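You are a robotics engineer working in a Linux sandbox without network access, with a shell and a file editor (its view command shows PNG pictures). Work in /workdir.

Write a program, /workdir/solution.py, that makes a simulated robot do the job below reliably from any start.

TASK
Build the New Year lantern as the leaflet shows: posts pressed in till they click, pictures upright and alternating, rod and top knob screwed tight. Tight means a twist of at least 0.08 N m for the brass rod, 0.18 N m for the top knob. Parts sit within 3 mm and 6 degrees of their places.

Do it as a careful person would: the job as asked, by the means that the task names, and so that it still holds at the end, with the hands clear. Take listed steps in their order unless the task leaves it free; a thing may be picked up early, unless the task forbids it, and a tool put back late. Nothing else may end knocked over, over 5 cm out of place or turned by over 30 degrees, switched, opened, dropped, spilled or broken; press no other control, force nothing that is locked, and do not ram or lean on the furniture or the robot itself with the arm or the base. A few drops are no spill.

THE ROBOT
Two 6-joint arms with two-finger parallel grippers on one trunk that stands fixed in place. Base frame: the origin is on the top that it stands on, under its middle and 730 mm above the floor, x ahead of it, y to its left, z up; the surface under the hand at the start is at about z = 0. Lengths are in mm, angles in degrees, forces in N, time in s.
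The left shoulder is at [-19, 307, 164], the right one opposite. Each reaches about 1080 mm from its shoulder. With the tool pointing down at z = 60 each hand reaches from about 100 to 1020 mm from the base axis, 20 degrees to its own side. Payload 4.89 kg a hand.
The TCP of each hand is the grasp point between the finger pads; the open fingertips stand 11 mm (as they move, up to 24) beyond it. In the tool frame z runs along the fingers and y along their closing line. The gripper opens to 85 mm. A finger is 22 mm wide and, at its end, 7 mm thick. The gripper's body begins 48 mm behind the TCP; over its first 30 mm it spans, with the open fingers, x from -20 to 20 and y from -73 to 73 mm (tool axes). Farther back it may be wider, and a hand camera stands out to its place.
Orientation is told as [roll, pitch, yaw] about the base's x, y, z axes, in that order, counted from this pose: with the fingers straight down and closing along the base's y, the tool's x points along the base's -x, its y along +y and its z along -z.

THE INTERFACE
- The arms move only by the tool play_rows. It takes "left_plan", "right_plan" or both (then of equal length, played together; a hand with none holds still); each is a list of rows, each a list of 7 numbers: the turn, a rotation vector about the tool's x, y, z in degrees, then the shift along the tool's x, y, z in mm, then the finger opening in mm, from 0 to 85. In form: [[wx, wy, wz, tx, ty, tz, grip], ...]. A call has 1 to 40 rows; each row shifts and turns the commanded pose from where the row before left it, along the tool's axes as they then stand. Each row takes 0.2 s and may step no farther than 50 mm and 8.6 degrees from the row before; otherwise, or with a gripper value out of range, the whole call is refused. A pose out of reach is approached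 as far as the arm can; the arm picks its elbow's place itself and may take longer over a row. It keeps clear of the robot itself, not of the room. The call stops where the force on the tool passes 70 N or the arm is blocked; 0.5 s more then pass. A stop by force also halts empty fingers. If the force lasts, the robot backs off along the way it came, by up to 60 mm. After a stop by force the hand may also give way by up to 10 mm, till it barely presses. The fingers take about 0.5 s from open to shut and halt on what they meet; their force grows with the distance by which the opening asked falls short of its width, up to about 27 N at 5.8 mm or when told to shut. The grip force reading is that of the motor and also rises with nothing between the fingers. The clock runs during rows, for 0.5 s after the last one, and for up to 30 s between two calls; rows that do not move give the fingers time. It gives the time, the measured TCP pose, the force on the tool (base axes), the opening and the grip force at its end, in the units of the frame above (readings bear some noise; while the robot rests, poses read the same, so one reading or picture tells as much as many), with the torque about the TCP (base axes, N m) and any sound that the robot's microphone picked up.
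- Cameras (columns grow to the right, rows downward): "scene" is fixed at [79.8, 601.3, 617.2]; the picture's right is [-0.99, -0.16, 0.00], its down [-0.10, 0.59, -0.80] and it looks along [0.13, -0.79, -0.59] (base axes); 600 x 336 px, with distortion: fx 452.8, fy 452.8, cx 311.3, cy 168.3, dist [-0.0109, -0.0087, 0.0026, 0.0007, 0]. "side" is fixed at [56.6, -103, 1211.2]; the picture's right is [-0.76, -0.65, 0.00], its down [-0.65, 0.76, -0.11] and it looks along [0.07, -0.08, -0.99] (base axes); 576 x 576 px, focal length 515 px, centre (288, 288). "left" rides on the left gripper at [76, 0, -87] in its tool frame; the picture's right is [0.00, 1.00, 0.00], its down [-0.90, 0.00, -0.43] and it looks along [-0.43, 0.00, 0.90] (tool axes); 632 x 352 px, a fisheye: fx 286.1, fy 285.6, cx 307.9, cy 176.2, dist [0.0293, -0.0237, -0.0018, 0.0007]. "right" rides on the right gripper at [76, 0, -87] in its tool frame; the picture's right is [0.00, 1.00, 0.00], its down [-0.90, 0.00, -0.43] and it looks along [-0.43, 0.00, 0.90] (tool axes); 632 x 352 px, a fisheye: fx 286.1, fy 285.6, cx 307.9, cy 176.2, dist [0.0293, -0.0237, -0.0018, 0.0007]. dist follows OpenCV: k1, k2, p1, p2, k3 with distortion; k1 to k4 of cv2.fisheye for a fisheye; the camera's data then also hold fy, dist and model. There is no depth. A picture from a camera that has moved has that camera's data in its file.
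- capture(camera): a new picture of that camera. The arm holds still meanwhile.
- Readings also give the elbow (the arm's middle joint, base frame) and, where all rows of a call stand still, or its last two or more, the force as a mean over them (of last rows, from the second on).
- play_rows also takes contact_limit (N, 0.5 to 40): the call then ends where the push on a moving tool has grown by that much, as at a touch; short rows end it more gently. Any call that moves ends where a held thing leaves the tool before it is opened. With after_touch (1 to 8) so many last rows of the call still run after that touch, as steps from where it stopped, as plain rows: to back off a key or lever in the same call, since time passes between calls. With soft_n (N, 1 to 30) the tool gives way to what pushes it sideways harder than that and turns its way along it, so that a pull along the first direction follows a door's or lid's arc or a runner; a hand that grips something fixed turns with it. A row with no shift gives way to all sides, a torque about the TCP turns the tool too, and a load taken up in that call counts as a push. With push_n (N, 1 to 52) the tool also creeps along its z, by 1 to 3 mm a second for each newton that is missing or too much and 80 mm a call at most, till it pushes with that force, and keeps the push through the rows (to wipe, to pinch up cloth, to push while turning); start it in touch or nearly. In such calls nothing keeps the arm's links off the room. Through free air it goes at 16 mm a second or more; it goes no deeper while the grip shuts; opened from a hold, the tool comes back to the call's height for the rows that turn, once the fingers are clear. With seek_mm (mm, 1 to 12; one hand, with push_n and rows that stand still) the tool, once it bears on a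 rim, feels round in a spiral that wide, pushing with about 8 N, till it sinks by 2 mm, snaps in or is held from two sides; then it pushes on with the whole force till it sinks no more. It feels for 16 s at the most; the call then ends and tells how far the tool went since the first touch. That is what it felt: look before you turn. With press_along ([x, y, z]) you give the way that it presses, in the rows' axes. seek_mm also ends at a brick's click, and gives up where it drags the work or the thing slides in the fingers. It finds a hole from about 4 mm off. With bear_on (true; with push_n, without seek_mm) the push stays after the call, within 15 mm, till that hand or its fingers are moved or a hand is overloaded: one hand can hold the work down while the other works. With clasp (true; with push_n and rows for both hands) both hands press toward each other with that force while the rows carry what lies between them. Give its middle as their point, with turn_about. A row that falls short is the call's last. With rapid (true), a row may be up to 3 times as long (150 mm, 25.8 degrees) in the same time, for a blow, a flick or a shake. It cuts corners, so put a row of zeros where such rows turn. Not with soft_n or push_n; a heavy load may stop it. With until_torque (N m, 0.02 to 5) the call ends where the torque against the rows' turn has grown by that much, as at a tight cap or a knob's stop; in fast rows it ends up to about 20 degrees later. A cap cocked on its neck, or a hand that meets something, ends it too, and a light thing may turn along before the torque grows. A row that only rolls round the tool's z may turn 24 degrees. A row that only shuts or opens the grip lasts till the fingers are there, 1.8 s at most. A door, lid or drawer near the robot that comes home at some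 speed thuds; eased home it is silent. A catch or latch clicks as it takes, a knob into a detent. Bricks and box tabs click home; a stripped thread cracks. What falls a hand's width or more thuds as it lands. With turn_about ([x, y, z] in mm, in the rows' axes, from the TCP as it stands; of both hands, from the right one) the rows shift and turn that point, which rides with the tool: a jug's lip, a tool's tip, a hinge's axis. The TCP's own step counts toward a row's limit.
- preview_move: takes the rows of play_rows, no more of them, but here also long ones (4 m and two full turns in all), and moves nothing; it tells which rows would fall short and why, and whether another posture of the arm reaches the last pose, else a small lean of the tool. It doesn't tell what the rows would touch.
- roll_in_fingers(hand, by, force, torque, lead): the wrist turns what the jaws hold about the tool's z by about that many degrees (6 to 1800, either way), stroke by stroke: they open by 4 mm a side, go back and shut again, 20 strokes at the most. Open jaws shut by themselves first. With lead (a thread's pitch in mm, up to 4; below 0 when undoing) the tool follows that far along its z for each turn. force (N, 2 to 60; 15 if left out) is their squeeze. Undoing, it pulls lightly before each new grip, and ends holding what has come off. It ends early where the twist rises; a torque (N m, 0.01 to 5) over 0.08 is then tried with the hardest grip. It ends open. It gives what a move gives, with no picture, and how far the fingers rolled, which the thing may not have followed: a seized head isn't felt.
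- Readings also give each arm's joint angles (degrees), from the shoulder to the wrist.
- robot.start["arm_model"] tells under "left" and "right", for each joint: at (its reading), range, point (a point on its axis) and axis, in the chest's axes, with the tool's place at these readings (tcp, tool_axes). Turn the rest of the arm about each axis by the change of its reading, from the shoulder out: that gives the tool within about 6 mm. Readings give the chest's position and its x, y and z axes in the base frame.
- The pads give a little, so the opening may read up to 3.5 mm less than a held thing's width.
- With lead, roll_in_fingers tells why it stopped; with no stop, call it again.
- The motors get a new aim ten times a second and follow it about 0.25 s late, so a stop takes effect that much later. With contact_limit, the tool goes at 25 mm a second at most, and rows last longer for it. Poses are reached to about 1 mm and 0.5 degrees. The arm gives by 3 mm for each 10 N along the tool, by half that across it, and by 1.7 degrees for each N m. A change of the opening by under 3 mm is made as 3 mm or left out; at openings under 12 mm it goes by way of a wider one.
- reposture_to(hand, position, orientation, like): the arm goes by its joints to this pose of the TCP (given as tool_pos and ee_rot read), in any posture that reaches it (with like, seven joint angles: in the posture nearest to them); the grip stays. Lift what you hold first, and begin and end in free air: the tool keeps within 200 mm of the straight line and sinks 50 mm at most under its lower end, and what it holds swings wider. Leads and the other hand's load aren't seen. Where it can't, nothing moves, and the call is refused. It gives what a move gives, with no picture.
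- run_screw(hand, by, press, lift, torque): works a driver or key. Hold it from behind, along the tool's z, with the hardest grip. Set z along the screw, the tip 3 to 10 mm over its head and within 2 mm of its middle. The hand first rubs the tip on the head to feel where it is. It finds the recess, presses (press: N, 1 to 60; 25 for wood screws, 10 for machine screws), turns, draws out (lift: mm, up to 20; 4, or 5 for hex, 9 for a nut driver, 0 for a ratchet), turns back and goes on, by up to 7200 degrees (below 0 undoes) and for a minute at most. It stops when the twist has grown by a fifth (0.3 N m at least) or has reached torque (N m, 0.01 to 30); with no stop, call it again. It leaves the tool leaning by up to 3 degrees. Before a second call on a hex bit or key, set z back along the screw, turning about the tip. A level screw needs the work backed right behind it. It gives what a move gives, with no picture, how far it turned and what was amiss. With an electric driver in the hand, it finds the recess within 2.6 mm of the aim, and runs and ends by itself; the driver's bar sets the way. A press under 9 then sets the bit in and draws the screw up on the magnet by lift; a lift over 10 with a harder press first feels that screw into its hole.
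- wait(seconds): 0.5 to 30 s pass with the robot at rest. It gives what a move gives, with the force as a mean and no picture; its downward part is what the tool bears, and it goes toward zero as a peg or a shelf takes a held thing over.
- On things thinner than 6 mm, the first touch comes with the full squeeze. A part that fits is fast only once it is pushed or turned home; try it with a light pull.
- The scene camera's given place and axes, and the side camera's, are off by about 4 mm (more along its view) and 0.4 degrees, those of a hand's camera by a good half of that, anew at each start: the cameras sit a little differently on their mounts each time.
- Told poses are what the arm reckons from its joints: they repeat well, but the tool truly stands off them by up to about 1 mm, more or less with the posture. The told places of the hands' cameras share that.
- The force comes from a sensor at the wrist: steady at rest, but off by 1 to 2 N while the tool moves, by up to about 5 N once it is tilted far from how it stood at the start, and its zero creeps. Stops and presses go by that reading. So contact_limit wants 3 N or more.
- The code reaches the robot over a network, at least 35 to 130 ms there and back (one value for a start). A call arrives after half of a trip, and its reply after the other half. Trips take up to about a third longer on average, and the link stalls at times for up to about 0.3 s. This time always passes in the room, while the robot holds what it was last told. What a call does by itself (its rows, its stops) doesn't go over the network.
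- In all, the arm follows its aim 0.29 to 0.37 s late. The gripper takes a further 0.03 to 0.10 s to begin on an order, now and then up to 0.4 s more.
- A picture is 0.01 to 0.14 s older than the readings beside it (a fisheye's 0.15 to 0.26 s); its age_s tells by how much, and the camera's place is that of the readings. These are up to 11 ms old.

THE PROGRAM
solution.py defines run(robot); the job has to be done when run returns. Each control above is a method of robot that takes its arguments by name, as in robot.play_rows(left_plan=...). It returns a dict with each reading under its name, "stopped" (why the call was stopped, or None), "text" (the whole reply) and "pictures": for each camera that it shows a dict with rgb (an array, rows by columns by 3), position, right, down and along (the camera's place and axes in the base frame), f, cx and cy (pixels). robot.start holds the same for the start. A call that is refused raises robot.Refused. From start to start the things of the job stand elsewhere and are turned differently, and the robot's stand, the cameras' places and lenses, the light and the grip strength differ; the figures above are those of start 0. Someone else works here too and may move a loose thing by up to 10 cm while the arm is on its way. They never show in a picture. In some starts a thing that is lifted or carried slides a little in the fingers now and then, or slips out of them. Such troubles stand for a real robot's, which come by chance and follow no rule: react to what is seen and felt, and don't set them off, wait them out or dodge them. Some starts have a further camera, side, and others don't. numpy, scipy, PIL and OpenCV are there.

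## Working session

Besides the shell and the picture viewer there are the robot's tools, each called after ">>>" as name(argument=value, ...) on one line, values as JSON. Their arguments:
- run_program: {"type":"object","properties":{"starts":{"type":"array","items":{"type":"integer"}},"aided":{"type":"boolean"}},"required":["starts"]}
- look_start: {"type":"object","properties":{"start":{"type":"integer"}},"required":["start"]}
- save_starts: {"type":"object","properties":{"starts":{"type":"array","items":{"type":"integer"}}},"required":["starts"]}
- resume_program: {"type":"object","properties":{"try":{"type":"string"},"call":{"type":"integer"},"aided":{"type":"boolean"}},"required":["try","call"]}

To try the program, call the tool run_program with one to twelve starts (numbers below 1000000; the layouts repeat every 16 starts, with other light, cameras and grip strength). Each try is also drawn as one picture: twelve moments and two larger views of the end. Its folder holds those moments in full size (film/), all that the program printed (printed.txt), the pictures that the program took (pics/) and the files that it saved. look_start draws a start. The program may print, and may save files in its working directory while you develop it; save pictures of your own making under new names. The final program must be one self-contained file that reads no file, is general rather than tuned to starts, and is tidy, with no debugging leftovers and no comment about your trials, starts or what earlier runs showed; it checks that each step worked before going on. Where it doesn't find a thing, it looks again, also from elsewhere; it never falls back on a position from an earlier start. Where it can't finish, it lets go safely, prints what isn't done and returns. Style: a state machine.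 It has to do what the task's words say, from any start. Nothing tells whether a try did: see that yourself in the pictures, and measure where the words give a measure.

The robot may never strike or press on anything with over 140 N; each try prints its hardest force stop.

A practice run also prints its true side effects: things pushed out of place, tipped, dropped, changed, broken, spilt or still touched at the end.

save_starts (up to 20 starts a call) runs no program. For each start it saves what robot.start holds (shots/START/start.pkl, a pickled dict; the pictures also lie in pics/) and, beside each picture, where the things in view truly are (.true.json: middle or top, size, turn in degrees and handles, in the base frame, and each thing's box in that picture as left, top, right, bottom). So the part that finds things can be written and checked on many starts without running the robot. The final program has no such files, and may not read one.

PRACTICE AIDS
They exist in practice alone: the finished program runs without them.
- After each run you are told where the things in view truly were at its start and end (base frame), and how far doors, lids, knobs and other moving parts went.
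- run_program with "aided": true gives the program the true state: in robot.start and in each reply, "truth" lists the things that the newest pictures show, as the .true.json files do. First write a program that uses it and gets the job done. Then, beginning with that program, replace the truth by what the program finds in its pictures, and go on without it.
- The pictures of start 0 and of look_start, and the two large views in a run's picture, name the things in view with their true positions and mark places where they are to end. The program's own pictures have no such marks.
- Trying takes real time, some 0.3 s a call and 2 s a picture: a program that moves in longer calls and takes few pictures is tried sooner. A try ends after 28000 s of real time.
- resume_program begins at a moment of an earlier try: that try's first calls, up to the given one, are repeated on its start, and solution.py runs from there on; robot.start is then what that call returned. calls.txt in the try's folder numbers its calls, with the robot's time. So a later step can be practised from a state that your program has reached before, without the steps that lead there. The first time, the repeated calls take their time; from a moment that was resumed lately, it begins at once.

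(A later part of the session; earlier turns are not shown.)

```bash
cd /workdir; wc -l src/*; cat tmp/o1.txt | tail -40; cat mkr.sh pr.sh
```

```text
  216 src/a_core.py
  295 src/b_world.py
  273 src/c_view.py
  154 src/d_parts.py
   70 src/e_find.py
  185 src/f_eye.py
  206 src/g_plan.py
  161 src/h_hand.py
  380 src/k_job.py
 1940 total
8 cpu 49 robot 484 calls 159 slide[28. 50.] base[50. 60.] (place_base 24s) ro13 li13 sh13 po12 po12 po13 po12 po13 po12 cr12 bl12 bl13 TROUBLE in restand: no way to take the blossom pane
13 cpu 66 robot 716 calls 252 slide[96.  0.] base[114. 120.] (place_base 27s) ro13 li13 sh11 po9 po13 po12 po13 po13 po12 cr12 bl13 bl13 bl12 ba13 ba12 slide[16.  0.] ba12 ro13 ja12 RE:top  to13
15 cpu 58 robot 654 calls 229 slide[112.   0.] base[0. 0.] (place_base 25s) ro13 li13 sh13 po12 po12 po13 po13 po13 po13 cr12 bl13 bl13 bl12 ba13 ba13 slide[16.  0.] ba12 ro13 ja13 to13
#!/bin/bash
# mkr.sh [run call]
cat src/[a-z]_*.py ex/dbg.py > solution.py
[ -n "$1" ] && echo "RESUME = ('$(basename $(ls -d runs/$1* | tail -1))', $2)" >> solution.py
python -m py_compile solution.py; date
#!/bin/bash
d=$(ls -d runs/* | tail -1); [ -n "$1" ] && d=$(ls -d runs/$1* | tail -1)
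sed -E "s/stopped in row ([0-9]*) .right hand.: the force on the tool changed by as much as was asked; the commanded pose now lies on the row.s line, as far along as the tool got/LIM\\1/g" $d/printed.txt | cut -c1-${2:-260}; echo $d; tail -1 $d/calls.txt
```

```bash
cd /workdir; cat src/a_core.py src/b_world.py
```

```text
"""Builds the New Year lantern with the right arm, guided by its hand camera.

Lengths are in mm, angles in degrees, forces in N; places are in the robot's base frame.
"""
import collections
import functools
import heapq
import itertools
import math

import cv2
import numpy as np
from scipy import ndimage
from scipy.spatial.transform import Rotation

# ---------------------------------------------------------------- small geometry

UP = np.array([0.0, 0.0, 1.0])
TOOL_DOWN = np.diag([-1.0, 1.0, -1.0])
MIRROR = np.diag([1.0, -1.0, 1.0])


def vec(*values):
    return np.hstack(values).astype(float)


def norm(v):
    return float(np.linalg.norm(v))


def unit(v):
    return v / (np.linalg.norm(v, axis=-1, keepdims=True) + 1e-12)


def wrap(angle, period=360.0):
    return (angle + period / 2) % period - period / 2


def heading(angle):
    return vec(math.cos(math.radians(angle)), math.sin(math.radians(angle)), 0)


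def bearing(v):
    return math.degrees(math.atan2(v[1], v[0]))


def turn(rotvec):
    return Rotation.from_rotvec(rotvec, degrees=True).as_matrix()


def rotvec_of(matrix):
    return Rotation.from_matrix(matrix).as_rotvec(degrees=True)


def yawed(angle):
    return turn(UP * angle)


def tool_axes(yaw, lean=0.0):
    """Tool axes: the camera sits on the side opposite to yaw; a positive lean lowers it, a negative one raises it."""
    return yawed(yaw) @ turn([0, -lean, 0]) @ TOOL_DOWN


class Pose:
    """A rigid placement: position p and axes R."""

    def __init__(self, p=(0, 0, 0), R=np.eye(3)):
        self.p, self.R = np.array(p, float), np.array(R, float)

    def __matmul__(self, other):
        return Pose(self.p + self.R @ other.p, self.R @ other.R)

    def __call__(self, points):
        return np.asarray(points, float) @ self.R.T + self.p

    def __add__(self, shift):
        return Pose(self.p + shift, self.R)

    def __sub__(self, shift):
        return Pose(self.p - shift, self.R)

    def inverse(self):
        return Pose(-self.R.T @ self.p, self.R.T)

    def towards(self, other, share):
        return Pose(self.p + share * (other.p - self.p), self.R @ turn(share * rotvec_of(self.R.T @ other.R)))

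    def gap_to(self, other):
        return norm(other.p - self.p), norm(rotvec_of(self.R.T @ other.R))

    @property
    def yaw(self):
        return bearing(self.R[:, 0])

    @property
    def tilt(self):
        return math.degrees(math.acos(np.clip(self.R[2, 2], -1, 1)))


def flat(xy, yaw=0.0, z=0.0):
    return Pose(vec(xy[:2], z), yawed(yaw))


class Trouble(Exception):
    """A step did not work; the state machine decides whether to try again."""


class Slipped(Trouble):
    """The held thing is no longer between the fingers."""


class Missing(Trouble):
    """A thing is not where it was thought to be."""

    def __init__(self, thing):
        super().__init__(f"the {thing.kind.name} is not where it was")
        self.thing = thing


# ---------------------------------------------------------------- the arm's shape

ARM_BASE = vec(60, -420, 164)
SHOULDER_OUT, FOREARM_IN, WRIST_OUT = 138.0, 131.0, 127.0
UPPER_ARM, FOREARM, WRIST_LINK, HAND = 425.0, 392.0, 100.0, 242.0
SIDE_OFFSET = SHOULDER_OUT - FOREARM_IN + WRIST_OUT
JOINT_LOW = vec(-165, -90, 0, 8, -60, 28, -171)
JOINT_HIGH = vec(165, 100, 0, 156, 265, 143, 171)
SHOULDER_RADIUS = 84.0
SHOULDER_SWEEP = SHOULDER_OUT + SHOULDER_RADIUS


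def chain(q):
    """Shoulder, elbow (both ends) and wrist points of the right arm, and its tool pose."""
    swing, lift, _, bend, nod, sway, roll = np.radians(q)
    ahead = vec(math.cos(swing), math.sin(swing), 0)
    left = vec(-ahead[1], ahead[0], 0)
    along = lambda angle: math.sin(angle) * ahead + math.cos(angle) * UP
    shoulder = ARM_BASE + SHOULDER_OUT * left
    elbow = shoulder + UPPER_ARM * along(lift)
    inner_elbow = elbow - FOREARM_IN * left
    wrist1 = inner_elbow + FOREARM * along(lift + bend)
    wrist2 = wrist1 + WRIST_OUT * left
    link = along(lift + bend - nod + math.pi / 2)
    wrist3 = wrist2 + WRIST_LINK * link
    z = left * math.cos(sway) - along(lift + bend - nod) * math.sin(sway)
    x = -link * math.cos(roll) - np.cross(z, link) * math.sin(roll)
    tool = Pose(wrist3 + HAND * z, np.stack([x, np.cross(z, x), z], 1))
    return (shoulder, elbow, inner_elbow, wrist1, wrist2, wrist3), tool


def tool_at(q):
    return chain(q)[1]


def joints_for(tool):
    """The right arm's joint angles, elbow up and facing its work, or None where it can't reach."""
    z = tool.R[:, 2]
    wrist = tool.p - HAND * z - ARM_BASE
    out = math.hypot(wrist[0], wrist[1])
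    if out < SIDE_OFFSET + 15:
        return None
    swing = bearing(wrist) - math.degrees(math.asin(SIDE_OFFSET / out))
    ahead, left = heading(swing), heading(swing + 90)
    link = unit(np.cross(z, left))
    reach, rise = (wrist - WRIST_LINK * link) @ ahead, (wrist - WRIST_LINK * link)[2]
    cosine = (reach ** 2 + rise ** 2 - UPPER_ARM ** 2 - FOREARM ** 2) / (2 * UPPER_ARM * FOREARM)
    if abs(cosine) > 1:
        return None
    bend = math.acos(cosine)
    lift = math.atan2(reach, rise) - math.atan2(FOREARM * math.sin(bend), UPPER_ARM + FOREARM * cosine)
    nod = lift + bend - math.atan2(-link[2], link @ ahead)
    sway = math.acos(np.clip(z @ left, -1, 1))
    roll = math.atan2(tool.R[:, 0] @ np.cross(link, z), -tool.R[:, 0] @ link)
    q = vec(wrap(swing), np.degrees([lift, 0, bend, nod, sway, roll]))
    return q if np.all(q >= JOINT_LOW) and np.all(q <= JOINT_HIGH) else None


def fingertip(opening):
    """How far the fingertips stand beyond the TCP."""
    return 11 + 57 * (math.sqrt(1 - ((opening / 2 - 5) / 57) ** 2) - 0.753)


def beads(a, b, radius, count):
    return np.c_[np.linspace(a, b, count), np.linspace(*np.broadcast_to(radius, 2), count)]


HAND_BODY = np.array([[0, -10, -68, 20], [0, 10, -68, 20], [0, -24, -88, 20], [0, 24, -88, 20], [0, 0, -120, 42],
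                      [82, 0, -101, 24], [55, 0, -115, 13], [-44, -7, -96, 16], [-44, 7, -96, 16],
                      [-44, 0, -111, 21], [0, 0, -160, 48], [0, 0, -195, 52]], float)


def hand_balls(opening):
    """Balls (x, y, z, radius) that cover the gripper and its camera, in the tool frame."""
    tip, half = fingertip(opening), opening / 2
    parts = [HAND_BODY]
    for side, edge in itertools.product((-1, 1), (-1, 1)):
        crank = vec(6 * edge, side * (56 + opening / 7), -62 - opening * 0.29)
        parts.append(beads((5 * edge, side * (half + 6), tip - 6), (5 * edge, side * (half + 6), tip - 33), 6, 4))
        parts.append(beads((11 * edge, side * (half + 7), tip - 45), (11 * edge, side * 13, -80), 8, 4))
        parts.append(beads((6 * edge, side * (half + 24), tip - 47), crank, 9, 4))
    return np.vstack(parts)


def arm_balls(points):
    shoulder, elbow, inner_elbow, wrist1, wrist2, wrist3 = points
    return np.vstack([beads(ARM_BASE, shoulder, SHOULDER_RADIUS, 5), beads(shoulder, elbow, SHOULDER_RADIUS, 9)[1:],
                      beads(inner_elbow, wrist1, (78, 62), 8), beads(wrist1, wrist2, 62, 4)[1:],
                      beads(wrist2, wrist3, 62, 3)[1:]])


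def placed(pose, balls):
    return np.c_[pose(balls[:, :3]), balls[:, 3]]


def ball_gap(a, b):
    return float((np.linalg.norm(a[:, None, :3] - b[None, :, :3], axis=2) - a[:, 3:] - b[:, 3]).min())


# ---------------------------------------------------------------- what is in the way

def solid(xy, top, radius=0.0, half=(0.0, 0.0), yaw=0.0, bottom=-50.0):
    """An upright solid whose footprint is a box with rounded corners."""
    return np.array([[xy[0], xy[1], *heading(yaw)[:2], half[0], half[1], radius, bottom, top]], float)


def solid_gaps(balls, solids):
    """Distance from each ball to each solid."""
    dx, dy = balls[:, :1] - solids[:, 0], balls[:, 1:2] - solids[:, 1]
    u = np.abs(dx * solids[:, 2] + dy * solids[:, 3]) - solids[:, 4]
    v = np.abs(dy * solids[:, 2] - dx * solids[:, 3]) - solids[:, 5]
    side = np.hypot(np.maximum(u, 0), np.maximum(v, 0)) + np.minimum(np.maximum(u, v), 0) - solids[:, 6]
    height = np.maximum(solids[:, 7] - balls[:, 2:3], balls[:, 2:3] - solids[:, 8])
    outside = np.hypot(np.maximum(side, 0), np.maximum(height, 0))
    return outside + np.minimum(np.maximum(side, height), 0) - balls[:, 3:]


def hidden(points, eye, solids, grown=-0.15):
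    """For each point, whether one of the solids stands between it and the eye."""
    cos, sin, radius = solids[:, 2], solids[:, 3], solids[:, 6] + grown
    x, y, way = points[:, :1] - solids[:, 0], points[:, 1:2] - solids[:, 1], (eye - points + 1e-7).T[:, :, None]
    square, lead = way[0] ** 2 + way[1] ** 2, x * way[0] + y * way[1]
    root = lead ** 2 - square * (x ** 2 + y ** 2 - (np.hypot(solids[:, 4], solids[:, 5]) + radius) ** 2)
    enter, leave = ((-lead + sign * np.sqrt(np.maximum(root, 0))) / square for sign in (-1, 1))
    for at, by, half in ((x * cos + y * sin, way[0] * cos + way[1] * sin, solids[:, 4] + radius),
                         (y * cos - x * sin, way[1] * cos - way[0] * sin, solids[:, 5] + radius),
                         (points[:, 2:] - solids[:, 7:].mean(1), way[2], np.ptp(solids[:, 7:], axis=1) / 2 + grown)):
        enter = np.maximum(enter, -at / by - half / np.abs(by))
        leave = np.minimum(leave, -at / by + half / np.abs(by))
    return np.any((leave > np.maximum(enter, 0)) & (enter < 1), 1)


MAST = np.vstack([beads((0, 0, 30), (0, 0, 60), 62, 2), beads((-80, 0, 90), (50, 0, 90), 45, 4),
                  beads((0, 0, 100), (-190, 0, 1100), 45, 22)])
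PEDESTAL = beads(ARM_BASE - 150 * UP, ARM_BASE, SHOULDER_RADIUS, 4)
WRIST_GUARD = np.array([[0, 0, -242, 77], [0, 0, -190, 75], [0, 0, -140, 57], [82, 0, -101, 28]], float)
NO_BALLS, NO_SOLIDS = np.zeros((0, 4)), np.zeros((0, 9))
WALL = solid((1260, 0), 2000, half=(500, 3000))
SHOULDER_SPARE = 10.0  # the shoulder keeps to its circle, so it needs this much less room than the links
UNSEEN_TABLE = solid((400, -400), 280, half=(600, 1200))


class World:
    """The job's things, whatever else stands on the table, and the robot's parts that keep still."""

    def __init__(self):
        self.things = []
        self.clutter = UNSEEN_TABLE
        self.fixed = MAST

    def group(self, thing):
        """A thing and all that it holds."""
        return [thing] + [rider for other in self.things if other.holder is thing for rider in self.group(other)]

    def known(self, ignore=()):
        return np.vstack([NO_SOLIDS] + [thing.solids() for thing in self.things if thing.pose and thing not in ignore])

    def solids(self, ignore=()):
        return np.vstack([WALL, self.clutter, self.known(ignore)])

    def swing_range(self, swing, ignore=()):
        """How far the shoulder can swing to either side of this angle before it comes near a thing."""
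        angles = np.arange(JOINT_LOW[0], JOINT_HIGH[0] + 1)
        balls = np.array([vec(ARM_BASE + SHOULDER_OUT * heading(angle + 90), SHOULDER_RADIUS) for angle in angles])
        gaps = solid_gaps(balls, self.known(ignore)).min(1, initial=100) + SHOULDER_SPARE
        barred = angles[gaps < min(TRAVEL_ROOM[1], np.interp(swing, angles, gaps) - 1.5)]
        return barred[barred < swing].max(initial=-180), barred[barred > swing].min(initial=180)

    def room(self, opening, load=NO_BALLS, ignore=()):
        """A function of the joint angles that gives three gaps: the hand's, the arm's, and the robot's to itself."""
        hand, solids = hand_balls(opening), self.solids(ignore)
        body = hand[:len(HAND_BODY)]
        guard = np.vstack([WRIST_GUARD, body[:-2], hand[len(HAND_BODY)::3], load])
        carried = np.vstack([hand, load])

        def gaps(q):
            if q is None:
                return np.full(3, -math.inf)
            points, tool = chain(q)
            arm, front, low = arm_balls(points), placed(tool, guard), placed(tool, body)
            near = solids[solid_gaps(vec(tool((0, 0, -60)), 290)[None], solids)[0] < 0]
            ahead = placed(tool, carried)
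            return vec(solid_gaps(ahead, near).min(initial=60), (solid_gaps(arm, solids).min(1) + SHOULDER_SPARE * (np.arange(len(arm)) < 6)).min(),
                       min(ball_gap(np.vstack([arm, front]), self.fixed) + 5,
                           ball_gap(front, np.vstack([PEDESTAL, arm[:13]])) + 2,
                           (arm[:, 2] - arm[:, 3]).min(), (low[:, 2] - low[:, 3]).min(),
                           8 * (ahead[:, 2] - ahead[:, 3]).min() + 20))

        return gaps

    def room_holding(self, thing, seat, opening):
        """The same while the hand holds a thing, if any, at this seat in the tool frame."""
        if thing is None:
            return self.room(opening)
        group, into_hand = self.group(thing), seat @ thing.pose.inverse()
        load = np.vstack([(into_hand @ member.pose)(member.kind.skin) for member in group])
        return self.room(opening, np.c_[load, np.ones(len(load))], group)


# ---------------------------------------------------------------- moving the arms

ROW_MM, ROW_DEG = 45.0, 8.0
TRAVEL_ROOM = vec(22, 11, 4)


def eased(count):
    """Shares from 0 to 1 whose first and last steps are shorter than those in between."""
    steps = np.minimum(1.0, np.minimum(np.arange(count) + 1, count - np.arange(count)) / 3)
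    return np.cumsum(steps) / steps.sum()


def joint_steps(a, b, mm, degrees):
    """How many even steps keep the tool's steps from joints a to b within these sizes."""
    poses = [tool_at(a + (b - a) * s) for s in np.linspace(0, 1, 9)]
    gaps = np.array([p.gap_to(n) for p, n in zip(poses, poses[1:])]).max(0) * 8
    return max(1, math.ceil(max(gaps[0] / mm, gaps[1] / degrees)))


def rising(q, by, along=UP):
    """Joint waypoints that take the tool straight on by so much."""
    return [joints_for(tool_at(q) + step * along) for step in np.linspace(0, by, math.ceil(by / 70) + 1)[1:]]


def find_route(start, goal, room, tries=400):
    """Joint waypoints from start to goal that leave room, or None. Less room will do near the two ends."""
    ends = [(tool_at(q).p, room(q) - 1) for q in (start, goal)]
    draw = np.random.default_rng(1)

    def free(q, growth):
        place = tool_at(q).p
        need = np.min([TRAVEL_ROOM] + [gaps + growth * max(0, norm(place - p) - 25) for p, gaps in ends], 0)
        return np.all(room(q) >= need)

    def clear(a, b, growth):
        shares = np.linspace(0, 1, joint_steps(a, b, 16, 4) + 1)[1:]
        return all(free(a + (b - a) * s, growth) for s in draw.permutation(shares))

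    tall = lambda q: vec(q[0], -5, 0, 80, 75, 90, q[6])
    level = ends[1][0][2] - ends[0][0][2]
    options = [[]] + [rising(start, by + max(level, 0)) + rising(goal, by + max(-level, 0))[::-1]
                      for by in (0, 40, 90, 150, 220, 300)]
    options += [rising(start, out) + [tall(start), tall(goal)] + rising(goal, back)[::-1]
                for out, back in itertools.product((150, 60, 0), repeat=2)]
    for growth in (vec(0.12, 0, 0), 0.0):
        for via in options:
            if all(q is not None for q in via):
                legs = [(a, b) for a, b in zip([start] + via, via + [goal]) if np.abs(a - b).max() > 0.02]
                if all(clear(a, b, growth) for a, b in legs):
                    return [b for _, b in legs]
    return explore(start, goal, functools.partial(clear, growth=0.0), draw, tries)


def explore(start, goal, clear, draw, tries):
    """Grows a tree of short clear legs from both ends till they meet, then cuts the corners."""
    trees = [[[start]], [[goal]]]
    nearest = lambda tree, q: min(tree, key=lambda path: norm(path[-1] - q))
    for attempt in range(tries):
        mine, other = trees[attempt % 2], trees[1 - attempt % 2]
        aim = draw.uniform(JOINT_LOW, JOINT_HIGH) * 0.6 + 0.4 * (start + goal) / 2
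        path = nearest(mine, aim)
        q = path[-1] + unit(aim - path[-1]) * draw.uniform(8, 40)
        if joints_for(tool_at(q)) is None or norm(joints_for(tool_at(q)) - q) > 1 or not clear(path[-1], q):
            continue
        mine.append(path + [q])
        if clear(q, nearest(other, q)[-1]):
            whole = (mine[-1] + nearest(other, q)[::-1])[::1 - 2 * (attempt % 2)]
            kept = [0]
            while kept[-1] < len(whole) - 1:
                kept.append(next(k for k in range(len(whole) - 1, kept[-1], -1)
                                 if k == kept[-1] + 1 or clear(whole[kept[-1]], whole[k])))
            return [whole[k] for k in kept[1:]]
    return None


def read_tool(reply, hand):
    axes = Rotation.from_euler("xyz", reply[hand + "_ee_rot"], degrees=True).as_matrix()
    return Pose(reply[hand + "_tool_pos"], axes @ TOOL_DOWN)


def mirrored(pose):
    return Pose(MIRROR @ pose.p, MIRROR @ pose.R @ MIRROR)


def left_arm_balls(q):
    points, tool = chain(q)
    return np.vstack([PEDESTAL, arm_balls(points), placed(tool, hand_balls(85)[::2])]) * (1, -1, 1, 1)


class Arm:
    """Drives the right arm along paths that are checked against the world."""

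    def __init__(self, robot, world):
        self.robot, self.world = robot, world
        self.reply = robot.start
        self.aim = self.tool
        self.opening = min(self.gap, 85.0)
        self.held, self.least_gap = None, 0.0
        self.snapped = False

    @property
    def tool(self):
        return read_tool(self.reply, "right")

    pose = tool

    @property
    def joints(self):
        return vec(self.reply["right_joint angles"])

    @property
    def gap(self):
        return float(self.reply["right_finger_gap"])

    @property
    def force(self):
        return vec(self.reply["right_contact_force"])

    def room(self):
        return self.world.room_holding(self.held, self.held and self.held.seat, max(self.opening, self.gap))

    def reposture(self, hand, q):
        """Moves either arm by its joints, through free air."""
        tool = mirrored(tool_at(q)) if hand == "left" else tool_at(q)
        angles = Rotation.from_matrix(tool.R @ TOOL_DOWN).as_euler("xyz", degrees=True)
        self.reply = self.robot.reposture_to(hand=hand, position=tool.p.tolist(), orientation=angles.tolist(),
                                             like=q.tolist())
        self.aim = self.tool if hand == "right" else self.aim

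    def rows_through(self, poses):
        rows, last = [], self.aim
        for pose in poses:
            step = last.inverse() @ pose
            rows.append([*map(float, rotvec_of(step.R)), *map(float, step.p), float(self.opening)])
            last = pose
        return rows

    def play(self, poses, **options):
        """Plays rows through these poses; tells whether the tool got to the last one."""
        for first in range(0, len(poses), 40):
            part = poses[first:first + 40]
            self.reply = self.robot.play_rows(right_plan=self.rows_through(part), **options)
            self.snapped |= "heard: snap" in self.reply["text"]
            note("play", self)
            if self.held and (self.gap < self.least_gap or "left the tool" in (self.reply["stopped"] or "")):
                self.aim = self.tool
                raise Slipped(f"the {self.held.kind.name} slipped out of the fingers")
            off, twisted = self.tool.gap_to(part[-1])
            arrived = not self.reply["stopped"] and off < 2.5 + 0.02 * self.aim.gap_to(part[-1])[0] and twisted < 2
            self.aim = part[-1].towards(self.tool, 0.3) if arrived and "push_n" not in options else self.tool
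            if not arrived:
                return False
        return True

    def line(self, goal, mm=ROW_MM, degrees=ROW_DEG, **options):
        off, twisted = self.aim.gap_to(goal)
        count = max(1, math.ceil(max(off / mm, twisted / degrees)))
        return self.play([self.aim.towards(goal, s) for s in eased(count + 2 * (count > 1))], **options)

    def shift(self, by, mm=ROW_MM, **options):
        return self.line(self.aim + by, mm, **options)

    def ease(self, goal):
        """Goes to a near pose slowly, and no farther than to a touch."""
        if not self.line(goal, 5, 2, contact_limit=7):
            raise Trouble("something is in the way")

    def settle(self, goal, within=0.35):
        """Goes to a near pose, and again till the reading agrees with it sideways."""
        self.ease(goal)
        for attempt in range(4):
            if norm((self.tool.p - goal.p)[:2]) < within * (1 + attempt / 4):
                return
            self.play([goal + 1.5 * UP, goal])

    def set_fingers(self, opening):
        self.opening = float(np.clip(opening, 0, 85))
        self.play([self.aim] * 2)

    def follow(self, waypoints):
        poses = []
        for a, b in zip([self.joints] + waypoints, waypoints):
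            count = joint_steps(a, b, ROW_MM - 4, ROW_DEG - 0.6)
            poses += [tool_at(a + (b - a) * s) for s in eased(count + 2 * (count > 1))]
        return self.play(poses)

    def travel(self, goal):
        q = joints_for(goal)
        waypoints = None if q is None else find_route(self.joints, q, self.room())
        if waypoints is None:
            raise Trouble("no clear way for the arm")
        if not self.follow(waypoints):
            raise Trouble("the arm did not get through")
```

```bash
cd /workdir; cat src/c_view.py src/d_parts.py
```

```text
# ---------------------------------------------------------------- pictures and outlines

CAMERA_MOUNT = Pose((76, 0, -87), Rotation.from_matrix([[0, -0.903, -0.43], [1, 0, 0], [0, -0.43, 0.903]]).as_matrix())


COLOURS = ("wood", "red", "dark", "gold", "green", "white", "cream")


def ramp(value, none, full):
    return np.clip((value - none) / (full - none), 0, 1)


def colour_shares(rgb, usable):
    """How much each pixel looks like each of the job's colours, judged against the table's wood."""
    logs = np.log(cv2.GaussianBlur(rgb.astype(np.float32), (0, 0), 0.7) + 6)
    hues = np.dstack([logs[..., 0] - logs[..., 1], logs[..., 1] - logs[..., 2], logs[..., 1]])
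    wood, pool = vec(0.15, 0.27, 4.9), hues[::3, ::3][usable[::3, ::3] > 0]
    for window in (1.0, 0.6, 0.6):
        alike = pool[np.all(np.abs(pool - wood) < (0.11 * window, 0.14 * window, 0.8), 1)]
        wood = np.median(alike, 0) if len(alike) > 200 else wood
    red, yellow, light = np.moveaxis(hues - wood.astype(np.float32), 2, 0)
    tint = red - 0.4 * yellow
    scarlet = ramp(tint, 0.2, 0.35) * ramp(light + red, -0.6, -0.35)
    gold = ramp(yellow - 0.9 * np.maximum(red, 0), 0.2, 0.4)
    return np.dstack([
        ramp(np.abs(tint), 0.09, 0.05) * ramp(yellow, -0.14, -0.09) * ramp(yellow, 0.3, 0.2) * ramp(light, -1.4, -1.1),
        scarlet, ramp(tint, 0.06, 0.14) * ramp(light + red, -0.1, -0.35) * (1 - scarlet) * (1 - gold), gold,
        ramp(red, -0.18, -0.3) * ramp(yellow, -0.25, -0.15),
        ramp(yellow, -0.07, -0.12) * ramp(np.abs(red + 0.08), 0.14, 0.09) * ramp(light, -0.6, -0.3),
        ramp(tint, -0.02, -0.045) * ramp(red, -0.25, -0.18) * ramp(yellow, -0.15, -0.1) * ramp(yellow, 0.4, 0.3)])


class View:
    """A hand camera's picture, which maps between points and pixels."""

    def __init__(self, picture, tool, opening=85.0, mount=CAMERA_MOUNT):
        self.rgb = np.asarray(picture["rgb"])
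        self.focal = vec(picture["f"], picture.get("fy", picture["f"]))
        self.centre = vec(picture["cx"], picture["cy"])
        self.bend = vec(picture["dist"])
        self.tool = tool
        self.camera = tool @ mount
        self.tones = cv2.GaussianBlur(np.sqrt(self.rgb.astype(np.float32) / 255), (0, 0), 0.6)
        rows, columns = np.indices(self.rgb.shape[:2])
        self.open = (np.hypot(columns - self.centre[0], rows - self.centre[1]) < 1.07 * self.focal[0]).astype(np.uint8)
        self.open[:3] = self.open[-3:] = self.open[:, :3] = self.open[:, -3:] = 0
        self.hide(placed(tool, np.vstack([HAND_BODY[:2], hand_balls(opening)[len(HAND_BODY):]])), 3)

    def colours(self):
        return colour_shares(self.rgb, self.open).astype(np.float32)

    def hide(self, balls, margin=0.0):
        """Marks the pixels that these balls cover as telling nothing."""
        local = (balls[:, :3] - self.camera.p) @ self.camera.R
        away = np.linalg.norm(local, axis=1)
        for pixel, size, ahead in zip(self.pixels(balls[:, :3]), (balls[:, 3] + margin) / away, local[:, 2] / away):
            if size < 1 and ahead > 0.17:
                cv2.circle(self.open, tuple(int(round(c)) for c in pixel),
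                           int(1.08 * self.focal[0] * math.asin(size)) + 1, 0, -1)

    def distortion(self, angle):
        return 1 + np.polyval(vec(self.bend[::-1], 0), angle ** 2)

    def pixels(self, points, camera=None):
        camera = camera or self.camera
        local = (np.asarray(points, float) - camera.p) @ camera.R
        out = np.hypot(local[..., 0], local[..., 1]) + 1e-9
        angle = np.minimum(np.arctan2(out, local[..., 2]), 1.4)
        return local[..., :2] * (angle * self.distortion(angle) / out)[..., None] * self.focal + self.centre

    def rays(self, pixels):
        offset = (np.asarray(pixels, float) - self.centre) / self.focal
        bent = np.hypot(offset[..., 0], offset[..., 1]) + 1e-9
        angle = bent
        for _ in range(8):
            angle = bent / self.distortion(np.minimum(angle, 1.4))
        local = np.concatenate([offset * (np.sin(angle) / bent)[..., None], np.cos(angle)[..., None]], -1)
        return local @ self.camera.R.T

    def on_level(self, pixels, z):
        rays = self.rays(pixels)
        return self.camera.p + rays * ((z - self.camera.p[2]) / rays[..., 2])[..., None]

    def shows(self, pixels):
        return sample(self.open, pixels, cv2.INTER_NEAREST) > 0


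def sample(image, pixels, method=cv2.INTER_LINEAR):
    """The image's values at any array of pixels; zero outside it."""
    spots = np.asarray(pixels, np.float32).reshape(-1, 2)
    padded = np.resize(spots, (len(spots) // 1024 + 1, 1024, 2))
    values = cv2.remap(image, padded, None, method).reshape(-1, *image.shape[2:])
    return values[:len(spots)].reshape(*np.shape(pixels)[:-1], *image.shape[2:])


# An outline has a row for each sample of an edge: its point, its tangent, the direction across it, and
# 1 where the picture gets lighter in that direction, -1 where darker, 0 where it may do either.

def segment(a, b, across, lighter=0, spacing=3.0):
    a, b = vec(a), vec(b)
    count = max(2, round(norm(b - a) / spacing))
    points = a + (b - a) * (np.arange(count)[:, None] + 0.5) / count
    return np.c_[points, np.tile(vec(unit(b - a), across, lighter), (count, 1))]


def circle(radius, z, lighter=0, centre=(0, 0), count=24):
    out = np.array([heading(360 * k / count) for k in range(count)])
    return np.c_[vec(centre[:2], z) + radius * out, np.cross(UP, out), out, np.full(count, lighter)]


def rectangle(half_x, half_y, z, lighter=0, spacing=3.0):
    return np.vstack([segment((-half_x, s * half_y, z), (half_x, s * half_y, z), (0, s, 0), lighter, spacing)
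                      for s in (-1, 1)] +
                     [segment((s * half_x, -half_y * 0.7, z), (s * half_x, half_y * 0.7, z), (s, 0, 0), lighter, spacing)
                      for s in (-1, 1)])


def moved(pose, outline):
    return np.c_[pose(outline[:, :3]), outline[:, 3:6] @ pose.R.T, outline[:, 6:9] @ pose.R.T, outline[:, 9]]


def sixfold(outline):
    return np.vstack([moved(flat((0, 0), 60 * k), outline) for k in range(6)])


def hexagon(radius, z, lighter=0, spacing=5.0):
    return sixfold(segment(radius * heading(0) + z * UP, radius * heading(60) + z * UP, heading(30), lighter, spacing))


def flanks(eye, radius, low, high, centre=(0, 0), lighter=0, spacing=4.0):
    """The two lines along which an upright cylinder's side turns away from the eye."""
    towards = vec(eye[:2], 0) - vec(centre[:2], 0)
    spread = math.degrees(math.acos(min(1.0, radius / (norm(towards) + 1e-9))))
    outs = [heading(bearing(towards) + s * spread) for s in (-1, 1)]
    return np.vstack([segment(vec(centre[:2], low) + radius * out, vec(centre[:2], high) + radius * out, out,
                              lighter, spacing) for out in outs])


def facing(outline, eye, sign=1):
    """The samples whose outward direction points to the eye's side, or with sign -1 away from it."""
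    return outline[sign * np.sum((eye - outline[:, :3]) * outline[:, 6:9], 1) > 0]


def in_picture(view, outline):
    """Pixels and unit normals of an outline that is given in the base frame."""
    pixels = view.pixels(outline[:, :3])
    along = unit(view.pixels(outline[:, :3] + 0.2 * outline[:, 3:6]) - pixels)
    normals = np.c_[-along[:, 1], along[:, 0]]
    outward = np.sum(normals * (view.pixels(outline[:, :3] + 0.2 * outline[:, 6:9]) - pixels), 1)
    return pixels, normals * np.where(outward < 0, -1, 1)[:, None]


EDGE_FLOOR, EDGE_FULL = 0.02, 0.09
EDGE_ERROR, INDEPENDENT_EDGES = 0.35, 16


def edge_profiles(view, outline, reach):
    """For each sample, how strong an edge lies at each half pixel along its normal."""
    pixels, normals = in_picture(view, outline)
    offsets = np.arange(-2 * reach - 2, 2 * reach + 3) / 2
    spots = pixels[:, None] + offsets[:, None] * normals[:, None]
    sideways = np.c_[normals[:, 1], -normals[:, 0]][:, None]
    tones = sum(sample(view.tones, spots + s * sideways) for s in (-1.2, 0, 1.2)) / 3
    change = tones[:, 4:] - tones[:, :-4]
    strength = np.linalg.norm(change, axis=2)
    strength[(change @ vec(0.5, 0.3, 0.2)) * outline[:, 9:] < 0] = 0
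    seen = view.shows(spots)
    strength[~(seen[:, 4:] & seen[:, :-4])] = 0
    return pixels, normals, offsets[2:-2], strength


def find_edges(view, outline, reach):
    """The nearest clear edge to each sample: its pixel, the normal there, a weight and the offset."""
    pixels, normals, offsets, strength = edge_profiles(view, outline, reach)
    before, middle, after = strength[:, :-2], strength[:, 1:-1], strength[:, 2:]
    peaks = (middle >= before) & (middle > after) & (middle > EDGE_FLOOR) & (before > 0) & (after > 0)
    merit = peaks * np.sqrt(middle) * np.exp(-0.7 * (offsets[1:-1] / reach) ** 2)
    rows, best = np.arange(len(pixels)), merit.argmax(1)
    a, b, c = before[rows, best], middle[rows, best], after[rows, best]
    offset = offsets[1:-1][best] + 0.25 * (a - c) / np.minimum(a - 2 * b + c, -1e-6)
    weight = (merit[rows, best] > 0) * np.minimum(1, b / EDGE_FULL)
    offset = np.where(weight > 0, offset, 0)
    return pixels + offset[:, None] * normals, normals, weight, offset


def nudged(pose, change):
    """The pose shifted and turned along its own axes."""
    return pose @ Pose(change[:3], turn(change[3:]))


def in_sight(view, points, blockers):
    return view.shows(view.pixels(points)) & ~hidden(points, view.camera.p, blockers, 1.0)


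def fit_outline(views, shape, pose, slack, blockers=NO_SOLIDS, reaches=(4, 3, 2, 2), mount_slack=None):
    """Fits a shape's pose to the edges in the views.

    shape(eye) gives the outline seen from eye, in the thing's own frame; slack says how far each of the pose's
    six values may stray. With mount_slack the camera's mount is fitted too. Gives the pose, the share of
    the visible outline that lies on edges, and the mount.
    """
    mount = views[0].tool.inverse() @ views[0].camera
    scale = vec(slack, np.zeros(6) if mount_slack is None else mount_slack)
    free = np.flatnonzero(scale)

    def unpack(values):
        change = np.zeros(12)
        change[free] = values * scale[free]
        return nudged(pose, change[:6]), nudged(mount, change[6:])

    def match(values, reach):
        thing, camera = unpack(values)
        found = []
        for view in views:
            view.camera = view.camera if mount_slack is None else view.tool @ camera
            outline = shape(thing.inverse()(view.camera.p))
            outline = outline[in_sight(view, thing(outline[:, :3]), blockers)]
            if len(outline):
                found.append((view, outline[:, :3], *find_edges(view, moved(thing, outline), reach)))
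        return found

    def errors(values, found):
        thing, camera = unpack(values)
        return vec(*[np.sum(normals * (view.pixels(thing(points), None if mount_slack is None else view.tool @ camera)
                                       - pixels), 1) for view, points, pixels, normals, *_ in found])

    values, unity = np.zeros(len(free)), np.eye(len(free))
    for reach in reaches if len(free) else ():
        found = match(values, reach)
        if not found:
            return pose, 0.0, mount
        trust = vec(*[weight ** 2 * min(1, INDEPENDENT_EDGES / len(weight)) for *_, weight, _ in found])
        error = errors(values, found)
        slopes = np.stack([(errors(values + 0.01 * step, found) - error) / 0.01 for step in unity], 1)
        step = np.zeros(len(free))
        for spread in reach * vec(1, 0.6, 0.4, 0.3, 0.25, 0.25):
            weighted = slopes.T * trust / (1 + ((error + slopes @ step) / spread) ** 2) / EDGE_ERROR ** 2
            step = -np.linalg.solve(weighted @ slopes + unity, weighted @ error + values)
        values = values + step
    hits = [(weight > 0.3) & (np.abs(offset) < 1.0) for *_, weight, offset in match(values, 2)]
    thing, camera = unpack(values)
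    return thing, float(vec(*hits).mean()) if sum(map(len, hits)) > 8 else 0.0, camera


def disc(reach, step=1.0):
    """Level shifts up to this long."""
    line = np.arange(-math.ceil(reach / step), math.ceil(reach / step) + 1) * step
    return np.array([(x, y, 0) for x in line for y in line if math.hypot(x, y) <= reach + 0.1], float)


def search_outline(views, shape, pose, shifts, turns=(0,), blockers=NO_SOLIDS):
    """The pose, shifted and turned about the upright by those of the given amounts that lay most of it on edges."""
    best, lengths = (-1.0, pose), np.linalg.norm(shifts, axis=1)
    for angle in turns:
        thing, score = Pose(pose.p, yawed(angle) @ pose.R), -0.06 * lengths / (lengths.max() + 5)
        for view in views:
            outline = moved(thing, shape(thing.inverse()(view.camera.p)))
            outline = outline[~hidden(outline[:, :3], view.camera.p, blockers)]
            outline = outline[::max(1, len(outline) // 200)]
            if len(outline):
                _, normals = in_picture(view, outline)
                spots = view.pixels(outline[None, :, :3] + shifts[:, None])
                change = sample(view.tones, spots + 1.5 * normals) - sample(view.tones, spots - 1.5 * normals)
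                strength = np.minimum(np.linalg.norm(change, axis=2) / (1.5 * EDGE_FULL), 1)
                strength[(change @ vec(0.5, 0.3, 0.2)) * outline[:, 9] < 0] = 0
                seen = view.shows(spots)
                score = score + (strength * seen).sum(1) / np.maximum(seen.sum(1), 0.6 * len(outline))
        if score.max() > best[0]:
            best = (float(score.max()), thing + shifts[score.argmax()])
    return best[1]


# ---------------------------------------------------------------- the parts

def lathe(*steps):
    """Solids for stacked cylinders, each given as radius, bottom and top."""
    return np.vstack([solid((0, 0), top, radius, bottom=bottom) for radius, bottom, top in steps])


def solids_at(pose, solids):
    """Solids of an upright thing, in the frame that its pose is given in."""
    out = solids.copy()
    out[:, :2] = solids[:, :2] @ pose.R[:2, :2].T + pose.p[:2]
    out[:, 2:4] = solids[:, 2:4] @ pose.R[:2, :2].T
    out[:, 7:] += pose.p[2]
    return out


def point_gaps(points, solids):
    points = np.reshape(points, (-1, 3))
    return solid_gaps(np.c_[points, np.zeros(len(points))], solids).min(1)


def footprint_gaps(points, solids, nearest=True):
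    """Level distances from the points to the solids, or to the nearest of them."""
    gaps = solid_gaps(np.c_[points[:, :2], np.zeros((len(points), 2))],
                      np.c_[solids[:, :7], np.tile((-1e3, 1e3), (len(solids), 1))])
    return gaps.min(1, initial=1e3) if nearest else gaps


def skin_of(block):
    """Points all over a solid's side."""
    x, y, cos, sin, half_x, half_y, radius, bottom, top = block
    if radius > max(half_x, half_y):
        count = max(6, round(radius / 4))
        rim = radius * np.array([heading(360 * k / count)[:2] for k in range(count)])
    else:
        corners = np.array([(-1, -1), (1, -1), (1, 1), (-1, 1)]) * (half_x + radius, half_y + radius)
        rim = np.vstack([np.linspace(a, b, math.ceil(norm(b - a) / 27), endpoint=False)
                         for a, b in zip(corners, np.roll(corners, -1, 0))])
    rim = rim @ np.array([[cos, sin], [-sin, cos]]) + (x, y)
    levels = np.linspace(bottom, top, math.ceil((top - bottom) / 30) + 1)
    return np.vstack([np.c_[rim, np.full(len(rim), z)] for z in levels])


def box_edges(half_x, half_y, bottom, top, spacing=4.0):
    uprights = [segment((sx * half_x, sy * half_y, bottom), (sx * half_x, sy * half_y, top), (sx, sy, 0), 0, spacing)
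                for sx in (-1, 1) for sy in (-1, 1)]
    return np.vstack([rectangle(half_x, half_y, z, 0, spacing) for z in (bottom, top)] + uprights)


def paint(**shares):
    return np.array([shares.get(colour, 0.0) for colour in COLOURS], np.float32)


class Kind:
    """A part's shape and look. Its own frame stands upright under its middle."""

    def __init__(self, name, blocks, colour, edges, fold=0, turned=()):
        self.name, self.blocks, self.colour, self.edges = name, blocks, colour, edges
        self.fold, self.turned = fold, turned
        self.skins = [skin_of(block) for block in blocks]
        self.skin = np.vstack(self.skins)
        self.core = np.vstack([0.85 * skin + 0.15 * skin.mean(0) for skin in self.skins])
        self.height = blocks[:, 8].max()
        self.radius = np.linalg.norm(self.skin[:, :2], axis=1).max()

    def outline(self, eye):
        """The edges that an eye at this place in the part's frame can see."""
        outline = np.vstack([self.edges] + [flanks(eye, *step) for step in self.turned])
        return outline[~hidden(outline[:, :3], eye, self.blocks)]


def turned_kind(name, colour, steps, *edges):
    return Kind(name, lathe(*steps), colour, np.vstack(edges), turned=[s for s in steps if s[2] - s[1] > 7])


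def hexagon_solids(radius, bottom, top, inner=0.0):
    """Three boxes that fill a hexagon, or six that make a hexagonal frame."""
    apothem, within = radius * 0.866, inner * 0.866
    if not inner:
        return np.vstack([solid((0, 0), top, 0, (radius / 2, apothem), 60 * k, bottom) for k in range(3)])
    return np.vstack([solid((apothem + within) / 2 * heading(30 + 60 * k), top, 0,
                            (radius / 2, (apothem - within) / 2), 120 + 60 * k, bottom) for k in range(6)])


def side_place(k, z=0.0):
    return flat(PANE_APOTHEM * heading(30 + 60 * k), 120 + 60 * k, z)


POST_CIRCLE, PANE_APOTHEM = 70.0, 60.6
BASE_TOP, CROWN_SEAT = 25.7, 116.0
MAHOGANY, BRASS = paint(dark=1, red=0.6, white=0.4), paint(gold=1)

BASE = Kind("base", np.vstack([hexagon_solids(94, 0, 8), hexagon_solids(88, 8, BASE_TOP), lathe((4, BASE_TOP, 37))]),
            MAHOGANY, np.vstack([sixfold(circle(4.9, BASE_TOP, 1, (POST_CIRCLE, 0), 12)), hexagon(88, BASE_TOP),
                                 sixfold(moved(side_place(0), rectangle(27, 2.8, BASE_TOP, 1, 5)))]), 6)
CROWN = Kind("crown", hexagon_solids(90, 0, 10, 50), MAHOGANY,
             np.vstack([sixfold(circle(5.7, 10, 0, (POST_CIRCLE, 0), 12)), hexagon(90, 10), hexagon(50, 10),
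                        sixfold(moved(side_place(0), rectangle(27.5, 3.25, 10, 0, 5)))]), 6)
ROOF = Kind("roof", np.vstack([hexagon_solids(80, 0, 18), hexagon_solids(100, 18, 20), lathe((62, 20, 27), (38, 27, 35),
                                                                                          (16.5, 35, 56))]),
            paint(red=1, dark=0.3), np.vstack([hexagon(100, 20), circle(16.5, 56), hexagon(8.8, 56, 1, 3)]), 6)
ROD = turned_kind("rod", BRASS, [(7, 0, 155), (4, 155, 175)], circle(7, 0), circle(7, 155), circle(3.3, 175, count=12))
RING = turned_kind("light ring", paint(white=1, gold=0.6), [(29, 0, 10), (24, 10, 20)], circle(29, 0, count=40),
                   circle(29, 10, count=40), circle(23.8, 20, count=32), circle(7.8, 20, 1))
TUBE = turned_kind("shade tube", paint(gold=1, dark=0.3), [(27.5, 0, 70)], circle(27.5, 0, count=40),
                   circle(27.5, 70, count=40), circle(25, 70, count=40))
POST = turned_kind("post", paint(dark=1, red=0.6, gold=0.3), [(4.4, 0, 10), (7, 10, 101), (4, 101, 113), (2.6, 113, 117)],
                   circle(4, 0, count=12), circle(7, 10, count=16), circle(7, 101, count=16), circle(2.5, 117, count=8),
                   *[circle(7, z, count=16) for z in (18.3, 21.3, 89.3, 92.3)])
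JADE = turned_kind("jade ring", paint(green=1), [(15, 0, 10)], circle(15, 0, count=32), circle(15, 10, count=32),
                   circle(4.9, 10, count=16))
KNOB = turned_kind("top knob", BRASS, [(13, 0, 16), (8.5, 16, 22), (4, 22, 28)], circle(13, 0, count=32),
                   circle(13, 16, count=32), circle(4, 28, count=16))
PANE_EDGES = np.vstack([box_edges(26, 2, 0, 126, 6)] + [segment((x, -1, z), (x, 1, z), (x / 26, 0, 0), spacing=0.17)
                                                        for x in (-26, 26) for z in (0, 126)])
BLOSSOM = Kind("blossom pane", solid((0, 0), 126, 0, (26, 2), bottom=0), paint(red=1, dark=0.7), PANE_EDGES, 2)
BAMBOO = Kind("bamboo pane", BLOSSOM.blocks, paint(cream=1, white=0.7, green=1), PANE_EDGES, 2)
RACK_SLOTS = [flat((0, y), 0, 6) for y in (90, 54, 18, -18, -54, -90)]
RACK = Kind("rack", solid((0, 0), 30, 0, (31, 105), bottom=0), paint(wood=1),
            np.vstack([box_edges(31, 105, 0, 30, 5)] +
                      [segment((x, slot.p[1] + s * 2.5, 8), (x, slot.p[1] + s * 2.5, 30), (0, s, 0), 1)
                       for slot in RACK_SLOTS for s in (-1, 1) for x in (-31, 31)]), 2)
POST_HOLES = [flat((x, y), 0, 10) for y in (60, 20, -20) for x in (-21, 21)]
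ROD_HOLE = flat((0, -62), 0, 5)
STAND = Kind("stand", solid((0, 0), 20, 0, (39, 85), bottom=0), paint(wood=1), box_edges(39, 85, 0, 20, 5), 1)


class Thing:
    """A part, or a holder of parts, and where it is thought to be."""

    def __init__(self, kind, holder=None, seat=None):
        self.kind, self.holder, self.seat = kind, holder, seat

    @property
    def pose(self):
        """Its pose in the base frame, or None while that is unknown."""
        if self.holder is None or self.seat is None:
            return self.seat
        return self.holder.pose and self.holder.pose @ self.seat

    def put(self, pose, holder=None):
        self.holder, self.seat = holder, holder.pose.inverse() @ pose if holder else pose

    def solids(self, pose=None):
        pose = pose or self.pose
        if pose.tilt < 3:
            return solids_at(pose, self.kind.blocks)
        boxes = []
        for points in map(pose, self.kind.skins):
            centre, size, yaw = cv2.minAreaRect(points[:, :2].astype(np.float32))
            boxes.append(solid(centre, points[:, 2].max(), 0, vec(size) / 2, yaw, points[:, 2].min()))
        return np.vstack(boxes)
```

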